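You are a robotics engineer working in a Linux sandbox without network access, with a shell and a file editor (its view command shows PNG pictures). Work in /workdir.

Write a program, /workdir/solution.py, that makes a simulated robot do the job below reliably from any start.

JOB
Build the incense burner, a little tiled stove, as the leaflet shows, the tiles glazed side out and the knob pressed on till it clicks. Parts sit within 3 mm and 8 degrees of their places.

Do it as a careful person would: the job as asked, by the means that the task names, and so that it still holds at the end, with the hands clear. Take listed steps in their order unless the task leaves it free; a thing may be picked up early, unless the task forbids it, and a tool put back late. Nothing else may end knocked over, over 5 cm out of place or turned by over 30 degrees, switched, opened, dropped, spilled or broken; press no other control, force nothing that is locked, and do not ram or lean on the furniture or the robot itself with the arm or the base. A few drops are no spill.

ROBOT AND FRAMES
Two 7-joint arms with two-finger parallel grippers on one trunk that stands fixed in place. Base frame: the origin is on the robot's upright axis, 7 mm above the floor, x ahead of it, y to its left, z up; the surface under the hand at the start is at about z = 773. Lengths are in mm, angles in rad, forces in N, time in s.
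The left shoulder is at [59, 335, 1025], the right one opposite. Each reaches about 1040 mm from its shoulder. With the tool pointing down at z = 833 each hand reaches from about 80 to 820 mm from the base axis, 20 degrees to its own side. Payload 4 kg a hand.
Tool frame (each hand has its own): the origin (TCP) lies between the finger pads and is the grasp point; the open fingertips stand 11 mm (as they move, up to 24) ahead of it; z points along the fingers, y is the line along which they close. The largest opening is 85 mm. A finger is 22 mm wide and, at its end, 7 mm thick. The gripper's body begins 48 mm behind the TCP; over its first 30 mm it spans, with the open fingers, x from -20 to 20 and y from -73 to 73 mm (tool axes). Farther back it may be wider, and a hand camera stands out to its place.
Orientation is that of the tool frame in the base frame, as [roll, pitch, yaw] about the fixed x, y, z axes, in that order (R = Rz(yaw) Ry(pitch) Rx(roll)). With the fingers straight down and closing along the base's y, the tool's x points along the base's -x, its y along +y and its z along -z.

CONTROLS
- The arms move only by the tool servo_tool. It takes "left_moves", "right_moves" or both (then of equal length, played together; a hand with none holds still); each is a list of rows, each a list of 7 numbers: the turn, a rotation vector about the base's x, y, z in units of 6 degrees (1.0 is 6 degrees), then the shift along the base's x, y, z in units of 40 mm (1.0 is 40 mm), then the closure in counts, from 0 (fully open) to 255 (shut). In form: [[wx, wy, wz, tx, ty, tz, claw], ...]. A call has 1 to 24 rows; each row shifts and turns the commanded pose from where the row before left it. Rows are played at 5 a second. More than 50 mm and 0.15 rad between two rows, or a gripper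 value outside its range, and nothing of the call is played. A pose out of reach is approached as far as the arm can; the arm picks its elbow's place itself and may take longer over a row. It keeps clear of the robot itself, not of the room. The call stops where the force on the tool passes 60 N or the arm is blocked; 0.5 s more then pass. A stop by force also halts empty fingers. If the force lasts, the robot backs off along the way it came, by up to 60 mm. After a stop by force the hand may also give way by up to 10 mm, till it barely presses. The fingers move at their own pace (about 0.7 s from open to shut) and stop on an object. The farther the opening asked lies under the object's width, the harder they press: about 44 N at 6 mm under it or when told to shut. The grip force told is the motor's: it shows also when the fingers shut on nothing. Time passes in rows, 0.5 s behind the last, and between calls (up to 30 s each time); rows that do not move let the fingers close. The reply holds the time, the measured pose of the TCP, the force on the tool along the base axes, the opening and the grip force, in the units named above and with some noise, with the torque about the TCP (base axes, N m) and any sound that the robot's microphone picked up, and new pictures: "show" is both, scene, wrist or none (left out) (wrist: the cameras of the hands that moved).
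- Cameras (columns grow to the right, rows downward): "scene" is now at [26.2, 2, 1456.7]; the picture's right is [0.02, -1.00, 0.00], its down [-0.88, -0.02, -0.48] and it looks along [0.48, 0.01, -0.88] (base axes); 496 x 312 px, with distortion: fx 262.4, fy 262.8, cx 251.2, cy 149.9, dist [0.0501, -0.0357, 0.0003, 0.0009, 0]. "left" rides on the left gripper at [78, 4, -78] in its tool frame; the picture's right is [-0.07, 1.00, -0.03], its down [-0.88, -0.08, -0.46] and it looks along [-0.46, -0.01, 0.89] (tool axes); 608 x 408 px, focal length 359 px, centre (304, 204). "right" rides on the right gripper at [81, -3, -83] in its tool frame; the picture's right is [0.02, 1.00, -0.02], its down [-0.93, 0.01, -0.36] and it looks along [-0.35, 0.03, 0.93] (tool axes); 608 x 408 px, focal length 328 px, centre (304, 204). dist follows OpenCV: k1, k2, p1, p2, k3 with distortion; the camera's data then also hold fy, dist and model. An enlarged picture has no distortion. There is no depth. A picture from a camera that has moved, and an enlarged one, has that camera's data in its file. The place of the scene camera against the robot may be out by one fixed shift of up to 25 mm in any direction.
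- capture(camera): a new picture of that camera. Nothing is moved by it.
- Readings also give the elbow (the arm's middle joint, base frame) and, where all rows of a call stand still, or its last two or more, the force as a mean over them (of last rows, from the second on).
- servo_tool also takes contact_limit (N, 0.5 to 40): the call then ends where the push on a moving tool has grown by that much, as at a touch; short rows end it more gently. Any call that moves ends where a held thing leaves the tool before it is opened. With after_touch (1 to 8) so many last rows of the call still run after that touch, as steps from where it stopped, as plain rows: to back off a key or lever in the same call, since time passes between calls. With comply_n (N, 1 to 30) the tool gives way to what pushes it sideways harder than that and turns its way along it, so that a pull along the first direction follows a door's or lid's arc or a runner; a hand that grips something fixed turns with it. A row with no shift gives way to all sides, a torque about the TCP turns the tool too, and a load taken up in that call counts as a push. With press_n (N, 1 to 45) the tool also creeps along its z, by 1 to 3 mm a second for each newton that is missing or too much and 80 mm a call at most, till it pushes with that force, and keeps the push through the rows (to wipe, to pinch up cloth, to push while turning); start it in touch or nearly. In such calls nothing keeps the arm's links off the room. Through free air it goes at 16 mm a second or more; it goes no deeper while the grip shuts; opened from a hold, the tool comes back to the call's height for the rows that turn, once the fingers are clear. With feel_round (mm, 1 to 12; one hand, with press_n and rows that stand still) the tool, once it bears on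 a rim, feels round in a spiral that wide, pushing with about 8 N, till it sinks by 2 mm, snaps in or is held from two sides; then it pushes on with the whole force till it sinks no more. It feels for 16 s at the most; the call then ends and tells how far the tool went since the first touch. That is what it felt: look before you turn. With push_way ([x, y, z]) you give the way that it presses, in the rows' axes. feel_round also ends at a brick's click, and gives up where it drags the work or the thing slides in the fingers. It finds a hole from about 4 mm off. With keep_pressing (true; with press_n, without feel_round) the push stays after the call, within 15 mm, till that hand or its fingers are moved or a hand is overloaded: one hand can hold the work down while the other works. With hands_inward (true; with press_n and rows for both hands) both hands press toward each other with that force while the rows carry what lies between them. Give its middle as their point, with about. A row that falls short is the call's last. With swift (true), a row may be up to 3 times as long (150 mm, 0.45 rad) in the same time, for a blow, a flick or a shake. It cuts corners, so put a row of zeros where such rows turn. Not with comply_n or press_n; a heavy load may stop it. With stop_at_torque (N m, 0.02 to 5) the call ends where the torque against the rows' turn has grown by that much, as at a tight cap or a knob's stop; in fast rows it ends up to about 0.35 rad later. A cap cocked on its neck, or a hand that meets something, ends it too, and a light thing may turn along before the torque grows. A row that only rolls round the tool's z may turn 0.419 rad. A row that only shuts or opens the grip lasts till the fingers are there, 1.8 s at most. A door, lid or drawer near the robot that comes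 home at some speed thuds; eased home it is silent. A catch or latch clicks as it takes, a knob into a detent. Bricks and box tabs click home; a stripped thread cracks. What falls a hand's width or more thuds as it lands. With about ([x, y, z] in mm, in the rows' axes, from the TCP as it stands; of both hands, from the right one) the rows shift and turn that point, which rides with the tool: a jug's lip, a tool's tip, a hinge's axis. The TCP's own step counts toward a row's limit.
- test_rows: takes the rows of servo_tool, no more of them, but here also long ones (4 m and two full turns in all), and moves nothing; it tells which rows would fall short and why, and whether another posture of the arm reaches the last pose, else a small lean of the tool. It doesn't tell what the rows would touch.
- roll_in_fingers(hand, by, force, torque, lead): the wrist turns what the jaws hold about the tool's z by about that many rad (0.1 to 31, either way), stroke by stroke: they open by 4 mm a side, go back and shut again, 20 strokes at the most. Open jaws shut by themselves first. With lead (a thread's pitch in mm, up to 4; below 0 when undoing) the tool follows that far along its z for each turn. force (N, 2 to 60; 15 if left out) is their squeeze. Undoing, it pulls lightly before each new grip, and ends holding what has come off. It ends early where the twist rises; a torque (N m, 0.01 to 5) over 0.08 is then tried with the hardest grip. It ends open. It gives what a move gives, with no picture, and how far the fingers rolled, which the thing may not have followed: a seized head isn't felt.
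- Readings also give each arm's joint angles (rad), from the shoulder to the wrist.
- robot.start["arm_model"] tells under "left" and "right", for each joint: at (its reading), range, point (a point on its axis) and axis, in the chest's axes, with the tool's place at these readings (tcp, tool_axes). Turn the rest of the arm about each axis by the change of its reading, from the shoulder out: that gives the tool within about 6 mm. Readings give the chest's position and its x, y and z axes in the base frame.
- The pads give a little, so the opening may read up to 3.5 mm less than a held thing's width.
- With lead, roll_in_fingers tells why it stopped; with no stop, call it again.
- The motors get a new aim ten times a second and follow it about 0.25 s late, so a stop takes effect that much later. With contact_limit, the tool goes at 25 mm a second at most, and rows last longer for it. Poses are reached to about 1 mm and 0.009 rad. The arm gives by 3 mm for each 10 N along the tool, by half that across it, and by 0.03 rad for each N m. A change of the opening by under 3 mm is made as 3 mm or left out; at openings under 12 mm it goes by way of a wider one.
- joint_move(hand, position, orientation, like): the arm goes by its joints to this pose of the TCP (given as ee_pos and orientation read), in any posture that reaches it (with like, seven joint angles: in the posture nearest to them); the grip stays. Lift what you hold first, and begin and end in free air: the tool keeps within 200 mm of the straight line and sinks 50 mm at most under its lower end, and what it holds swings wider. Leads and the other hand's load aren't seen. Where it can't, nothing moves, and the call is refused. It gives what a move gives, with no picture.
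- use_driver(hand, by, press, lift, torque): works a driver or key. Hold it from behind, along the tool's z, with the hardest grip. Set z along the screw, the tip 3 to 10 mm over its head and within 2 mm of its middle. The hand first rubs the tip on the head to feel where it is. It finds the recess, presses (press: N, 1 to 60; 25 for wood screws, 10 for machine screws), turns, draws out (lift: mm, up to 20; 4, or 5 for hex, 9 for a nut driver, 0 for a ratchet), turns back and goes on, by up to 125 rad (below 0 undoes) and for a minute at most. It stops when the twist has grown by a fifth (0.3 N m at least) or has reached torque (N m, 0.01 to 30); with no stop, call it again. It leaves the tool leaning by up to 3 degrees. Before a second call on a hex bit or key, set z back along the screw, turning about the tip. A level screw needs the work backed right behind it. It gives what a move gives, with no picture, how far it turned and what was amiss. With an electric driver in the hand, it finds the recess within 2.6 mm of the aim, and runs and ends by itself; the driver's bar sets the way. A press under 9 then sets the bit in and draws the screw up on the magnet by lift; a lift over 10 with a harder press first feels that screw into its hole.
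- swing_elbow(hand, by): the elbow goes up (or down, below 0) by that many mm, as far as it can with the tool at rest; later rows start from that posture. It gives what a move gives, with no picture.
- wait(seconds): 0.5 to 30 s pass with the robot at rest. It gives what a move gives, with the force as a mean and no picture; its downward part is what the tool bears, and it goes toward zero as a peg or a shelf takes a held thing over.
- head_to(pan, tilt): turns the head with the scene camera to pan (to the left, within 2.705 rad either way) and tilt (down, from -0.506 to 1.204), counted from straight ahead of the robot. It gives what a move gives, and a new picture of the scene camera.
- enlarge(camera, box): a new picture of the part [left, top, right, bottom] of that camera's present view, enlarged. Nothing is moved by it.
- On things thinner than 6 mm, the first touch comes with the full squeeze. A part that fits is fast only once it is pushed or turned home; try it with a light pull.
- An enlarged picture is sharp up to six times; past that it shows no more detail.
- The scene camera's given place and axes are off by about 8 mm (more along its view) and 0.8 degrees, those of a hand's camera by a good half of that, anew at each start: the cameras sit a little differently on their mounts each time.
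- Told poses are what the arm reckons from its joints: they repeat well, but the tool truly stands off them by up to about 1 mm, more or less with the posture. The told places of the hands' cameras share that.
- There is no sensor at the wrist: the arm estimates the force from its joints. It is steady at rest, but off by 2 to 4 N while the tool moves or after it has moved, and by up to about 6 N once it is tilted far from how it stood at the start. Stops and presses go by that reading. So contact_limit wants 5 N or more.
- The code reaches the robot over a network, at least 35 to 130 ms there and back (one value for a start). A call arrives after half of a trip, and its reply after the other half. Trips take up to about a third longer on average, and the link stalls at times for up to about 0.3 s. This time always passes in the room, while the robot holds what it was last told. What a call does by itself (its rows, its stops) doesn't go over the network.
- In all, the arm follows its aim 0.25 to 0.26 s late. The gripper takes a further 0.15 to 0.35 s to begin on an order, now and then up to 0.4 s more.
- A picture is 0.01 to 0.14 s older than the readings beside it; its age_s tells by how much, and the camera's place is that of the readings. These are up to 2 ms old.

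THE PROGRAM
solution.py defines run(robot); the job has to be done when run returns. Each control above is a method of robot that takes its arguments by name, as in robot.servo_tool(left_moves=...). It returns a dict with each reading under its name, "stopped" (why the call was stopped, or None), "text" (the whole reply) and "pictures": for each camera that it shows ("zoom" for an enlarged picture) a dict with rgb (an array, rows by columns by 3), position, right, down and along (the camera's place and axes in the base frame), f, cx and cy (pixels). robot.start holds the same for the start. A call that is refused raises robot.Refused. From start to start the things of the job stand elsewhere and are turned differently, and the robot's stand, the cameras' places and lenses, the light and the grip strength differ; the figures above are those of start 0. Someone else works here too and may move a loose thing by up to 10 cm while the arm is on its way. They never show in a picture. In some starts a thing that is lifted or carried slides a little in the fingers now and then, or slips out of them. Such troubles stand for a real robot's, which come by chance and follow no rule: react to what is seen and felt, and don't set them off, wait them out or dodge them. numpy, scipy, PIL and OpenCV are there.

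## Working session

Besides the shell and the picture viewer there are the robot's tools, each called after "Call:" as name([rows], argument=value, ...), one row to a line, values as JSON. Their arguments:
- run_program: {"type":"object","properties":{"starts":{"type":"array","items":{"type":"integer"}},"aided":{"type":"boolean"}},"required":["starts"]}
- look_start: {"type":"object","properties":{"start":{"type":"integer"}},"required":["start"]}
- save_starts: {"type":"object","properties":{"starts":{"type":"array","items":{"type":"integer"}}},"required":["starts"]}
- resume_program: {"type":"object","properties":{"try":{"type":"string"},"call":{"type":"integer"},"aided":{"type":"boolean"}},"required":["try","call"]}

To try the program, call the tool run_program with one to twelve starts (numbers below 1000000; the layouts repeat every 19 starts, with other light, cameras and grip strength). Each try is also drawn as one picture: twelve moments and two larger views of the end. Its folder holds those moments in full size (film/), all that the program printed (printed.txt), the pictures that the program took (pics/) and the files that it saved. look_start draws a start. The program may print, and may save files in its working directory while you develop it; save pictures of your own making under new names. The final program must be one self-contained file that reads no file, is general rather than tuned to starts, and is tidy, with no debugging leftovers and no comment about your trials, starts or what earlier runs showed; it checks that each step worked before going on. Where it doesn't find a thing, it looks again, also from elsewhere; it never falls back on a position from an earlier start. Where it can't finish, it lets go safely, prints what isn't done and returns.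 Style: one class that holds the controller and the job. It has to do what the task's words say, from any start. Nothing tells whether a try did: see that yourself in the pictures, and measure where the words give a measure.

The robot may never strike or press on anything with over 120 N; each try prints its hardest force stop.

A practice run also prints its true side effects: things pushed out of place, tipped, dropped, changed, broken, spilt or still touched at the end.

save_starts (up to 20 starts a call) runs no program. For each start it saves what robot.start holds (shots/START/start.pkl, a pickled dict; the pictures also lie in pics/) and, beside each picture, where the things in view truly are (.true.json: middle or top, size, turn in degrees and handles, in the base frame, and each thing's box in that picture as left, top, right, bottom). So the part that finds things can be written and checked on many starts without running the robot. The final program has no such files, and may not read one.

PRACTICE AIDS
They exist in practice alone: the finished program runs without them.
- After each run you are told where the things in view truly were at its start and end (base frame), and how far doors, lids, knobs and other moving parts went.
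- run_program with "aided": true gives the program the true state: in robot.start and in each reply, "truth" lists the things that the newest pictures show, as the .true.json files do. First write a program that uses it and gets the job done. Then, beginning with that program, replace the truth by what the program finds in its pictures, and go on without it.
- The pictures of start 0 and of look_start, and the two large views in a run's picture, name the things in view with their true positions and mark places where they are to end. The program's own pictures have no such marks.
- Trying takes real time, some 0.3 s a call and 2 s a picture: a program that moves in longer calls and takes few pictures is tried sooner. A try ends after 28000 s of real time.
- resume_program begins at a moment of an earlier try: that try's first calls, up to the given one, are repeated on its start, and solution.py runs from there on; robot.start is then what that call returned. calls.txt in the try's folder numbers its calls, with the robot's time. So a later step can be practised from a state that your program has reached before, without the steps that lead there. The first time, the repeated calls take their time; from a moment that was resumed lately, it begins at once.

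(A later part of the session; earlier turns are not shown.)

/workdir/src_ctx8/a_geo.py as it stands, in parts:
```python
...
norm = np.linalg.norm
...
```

View /workdir/tmp/a.png

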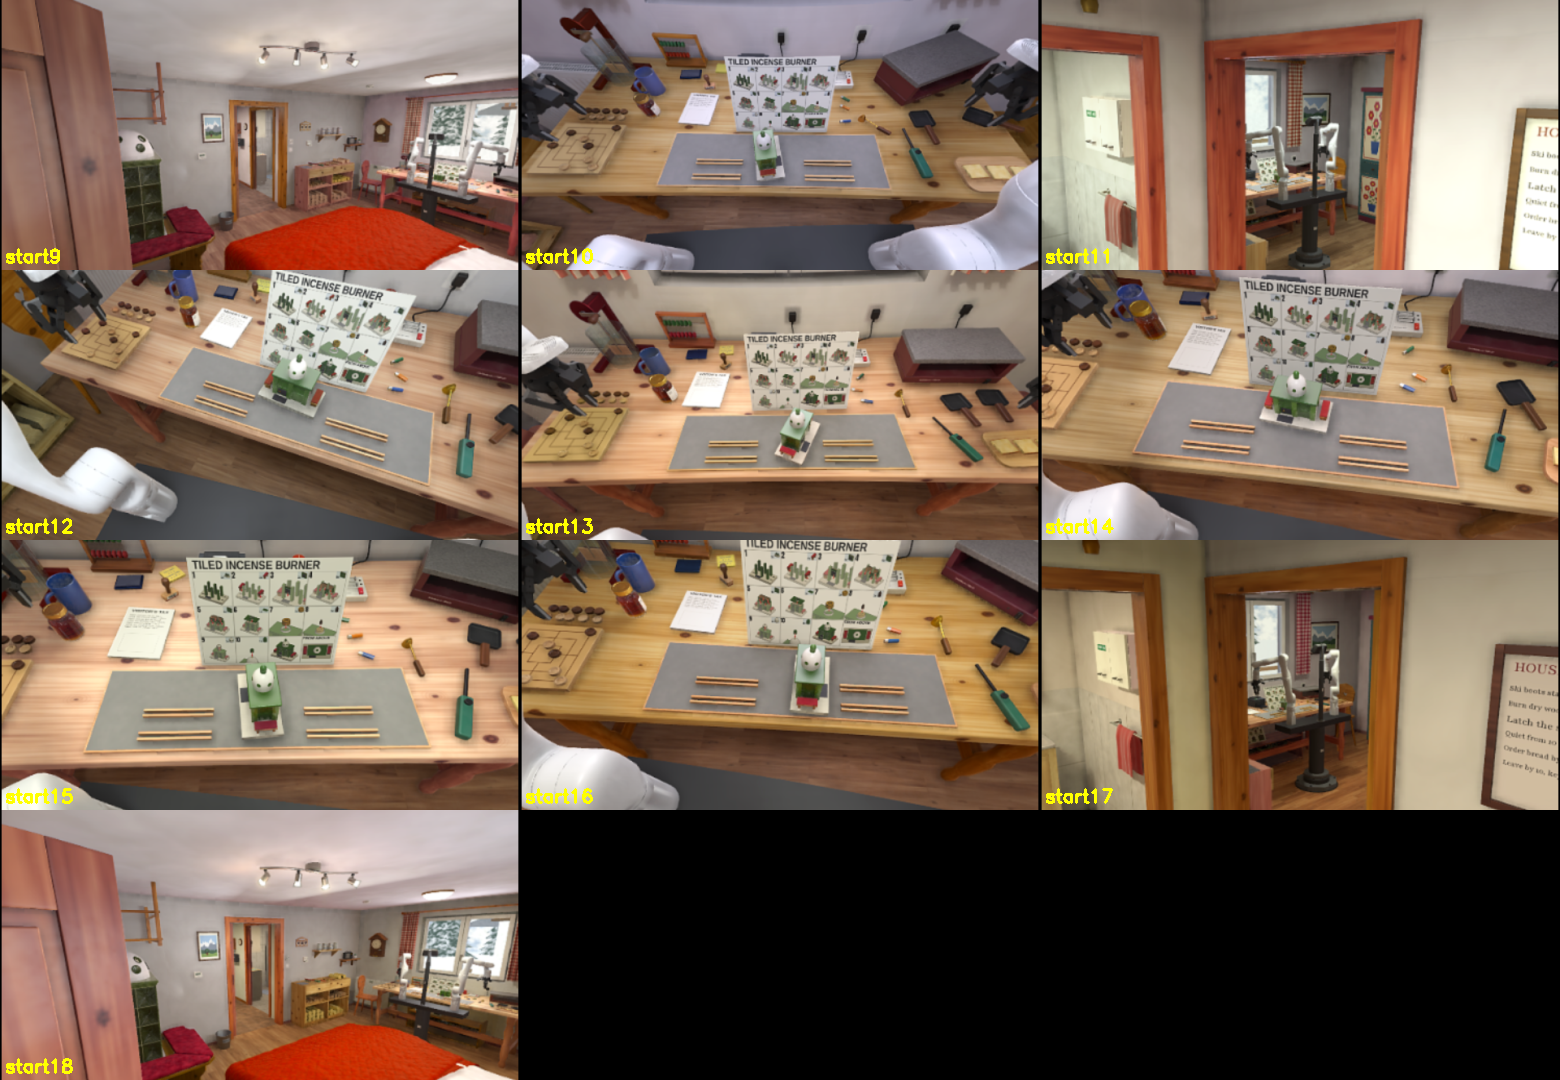

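```bash
cd /workdir && python - <<'E'
import glob,cv2,numpy as np
A=[]
for d in ['031_start9','031_start11','032_start17','032_start18']:
    im=cv2.imread(f'runs/{d}/film.png')[600:,:640].copy(); cv2.putText(im,d,(5,392),0,.6,(0,255,255),2); A.append(im)
cv2.imwrite('tmp/a.png',np.vstack([np.hstack(A[:2]),np.hstack(A[2:])]))
E
md5sum solution.py runs/031_start9/solution.py runs/032_start18/solution.py
```

```text
338769f861c4523190f187347cd10411  solution.py
338769f861c4523190f187347cd10411  runs/031_start9/solution.py
338769f861c4523190f187347cd10411  runs/032_start18/solution.py
```

View /workdir/tmp/a.png

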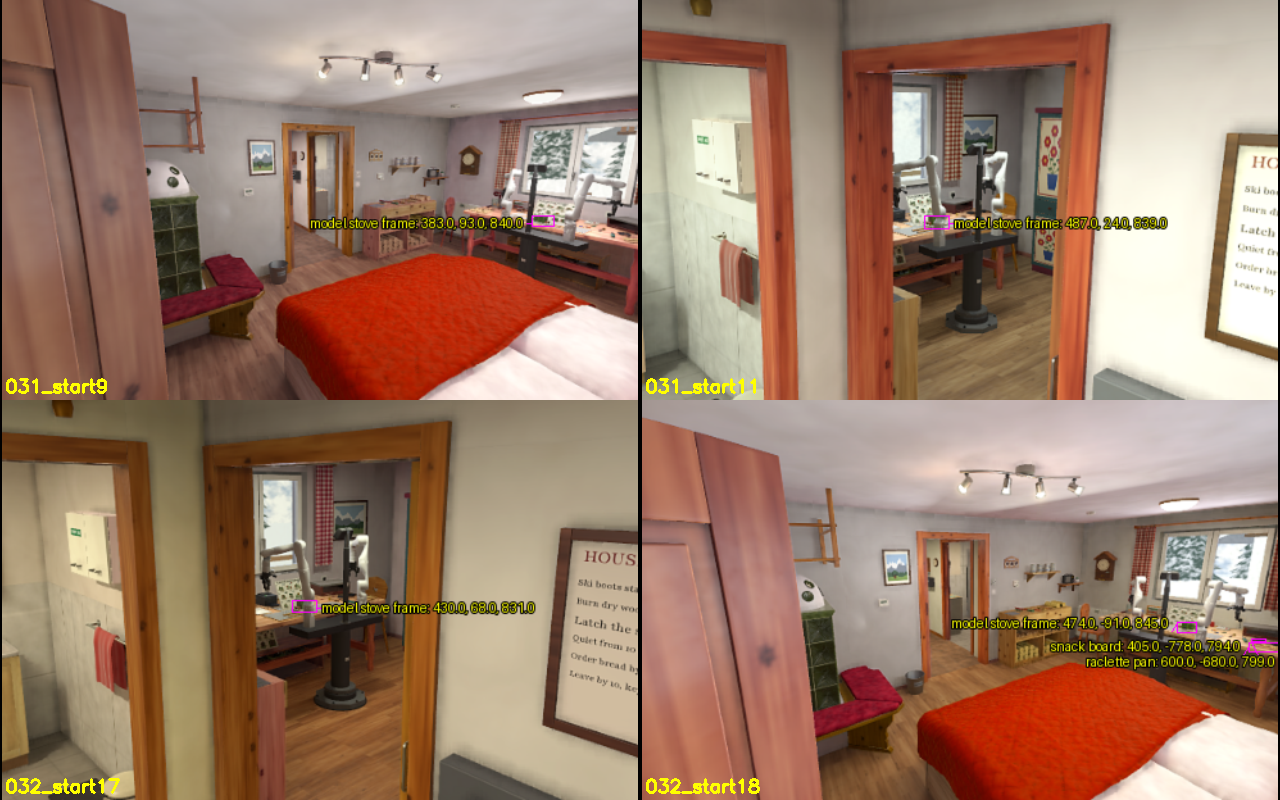

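```bash
cd /workdir && python - <<'E'
import glob,cv2,json,numpy as np
from off import rot,Z
rows=[]
for d,top in [('031_start9',(374,94,915)),('031_start11',(496,25,915)),('032_start17',(439,69,906)),('032_start18',(483,-90,918))]:
    f=sorted(glob.glob(f'runs/{d}/pics/*_zoom.png'),key=lambda s:int(s.split('/')[-1].split('_')[0]))
    J=[json.load(open(x[:-3]+'json')) for x in f]
    row=[]
    for k in range(3,len(f)):
        if abs(J[k]['cx'])<.6 and abs(J[k]['cy'])<.6:
            j=J[k-3]; v=np.subtract(top,j['position']); c=np.array([v@j['right'],v@j['down'],v@j['along']])
            if np.linalg.norm(v)>240: continue
            p=[cv2.imread(x) for x in f[k-3:k+1]]; im=np.vstack([np.hstack(p[:2]),np.hstack(p[2:])])
            u=c[:2]/c[2]*j['f']+(j['cx'],j['cy']); s=int(100*j['f']/c[2])
            if np.linalg.norm(v)>150: row.append(cv2.resize(cv2.getRectSubPix(im,(s,s),tuple(map(float,u))),(200,200),interpolation=cv2.INTER_AREA))
    sc=glob.glob(f'runs/{d}/pics/*scene.png')
    first=cv2.resize(cv2.imread(sorted(sc)[0])[:150,130:370],(320,200),interpolation=cv2.INTER_CUBIC) if sc else np.zeros((200,320,3),np.uint8)
    row=row[-6:]; row+=[np.zeros((200,200,3),np.uint8)]*(6-len(row))
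    r=np.hstack([first]+row); cv2.putText(r,d,(5,192),0,.5,(0,255,255),2); rows.append(r)
cv2.imwrite('tmp/a.png',np.vstack(rows))
E
```

```text
(no output)
```

View /workdir/tmp/a.png

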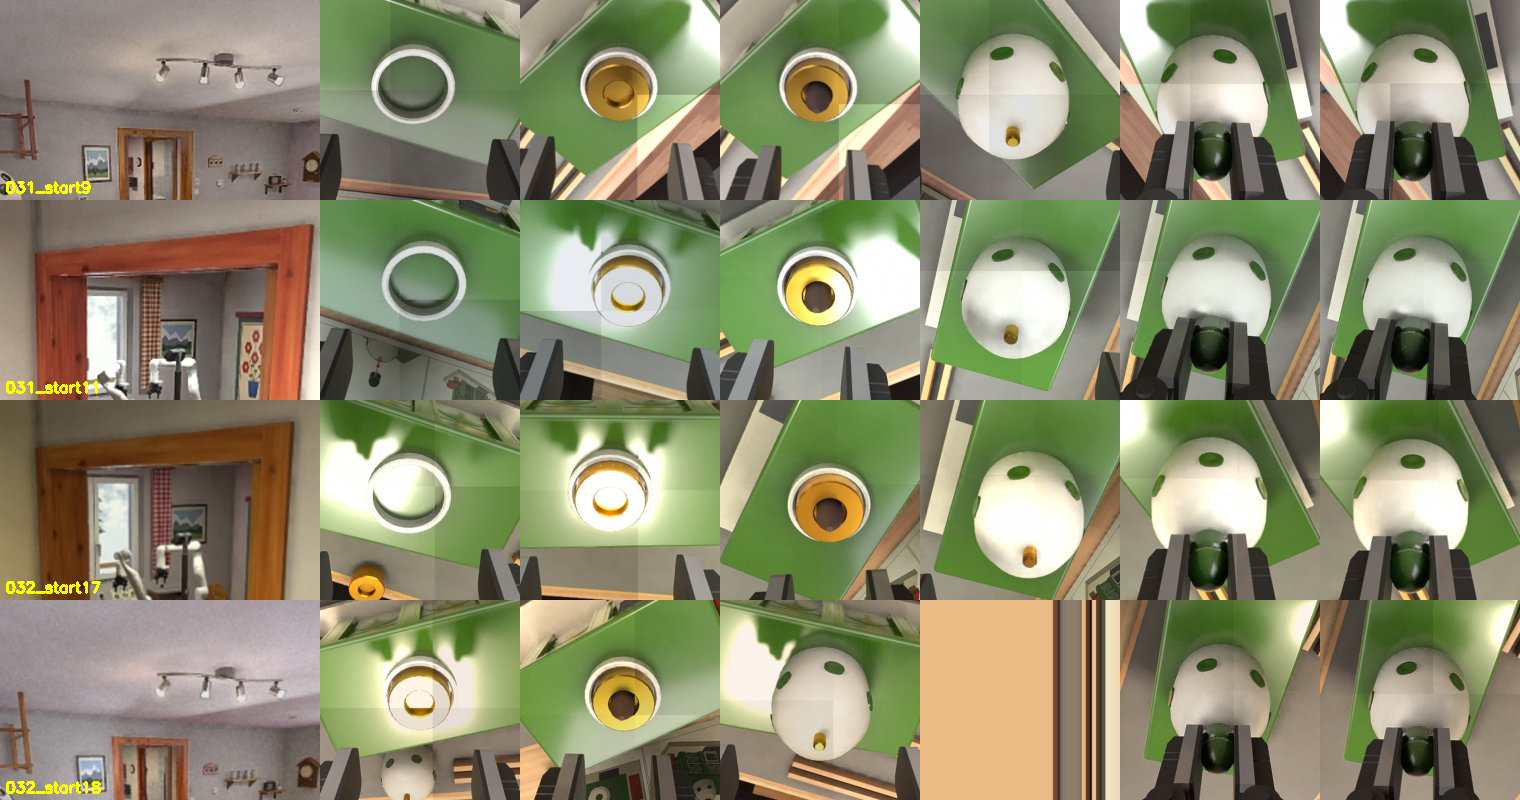

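```bash
cd /workdir && md5sum solution.py runs/03[12]_start*/solution.py | awk '{print $1}' | sort | uniq -c; for d in runs/03[12]_start*; do echo "$d: $(tr '\n' ';' < $d/printed.txt)"; done
```

```text
     11 338769f861c4523190f187347cd10411
runs/031_start10: the dish slipped from the right hand;the dome is not where it should be;The incense burner is built.;
runs/031_start11: The incense burner is built.;
runs/031_start12: The incense burner is built.;
runs/031_start13: The incense burner is built.;
runs/031_start9: the tile is stuck;The incense burner is built.;
runs/032_start14: the fingers did not get the cone;The incense burner is built.;
runs/032_start15: the bench is not where it should be;the tile slipped from the right hand;The incense burner is built.;
runs/032_start16: The incense burner is built.;
runs/032_start17: The incense burner is built.;
runs/032_start18: the cornice slipped from the left hand;the fingers did not get the knob;The incense burner is built.;
```

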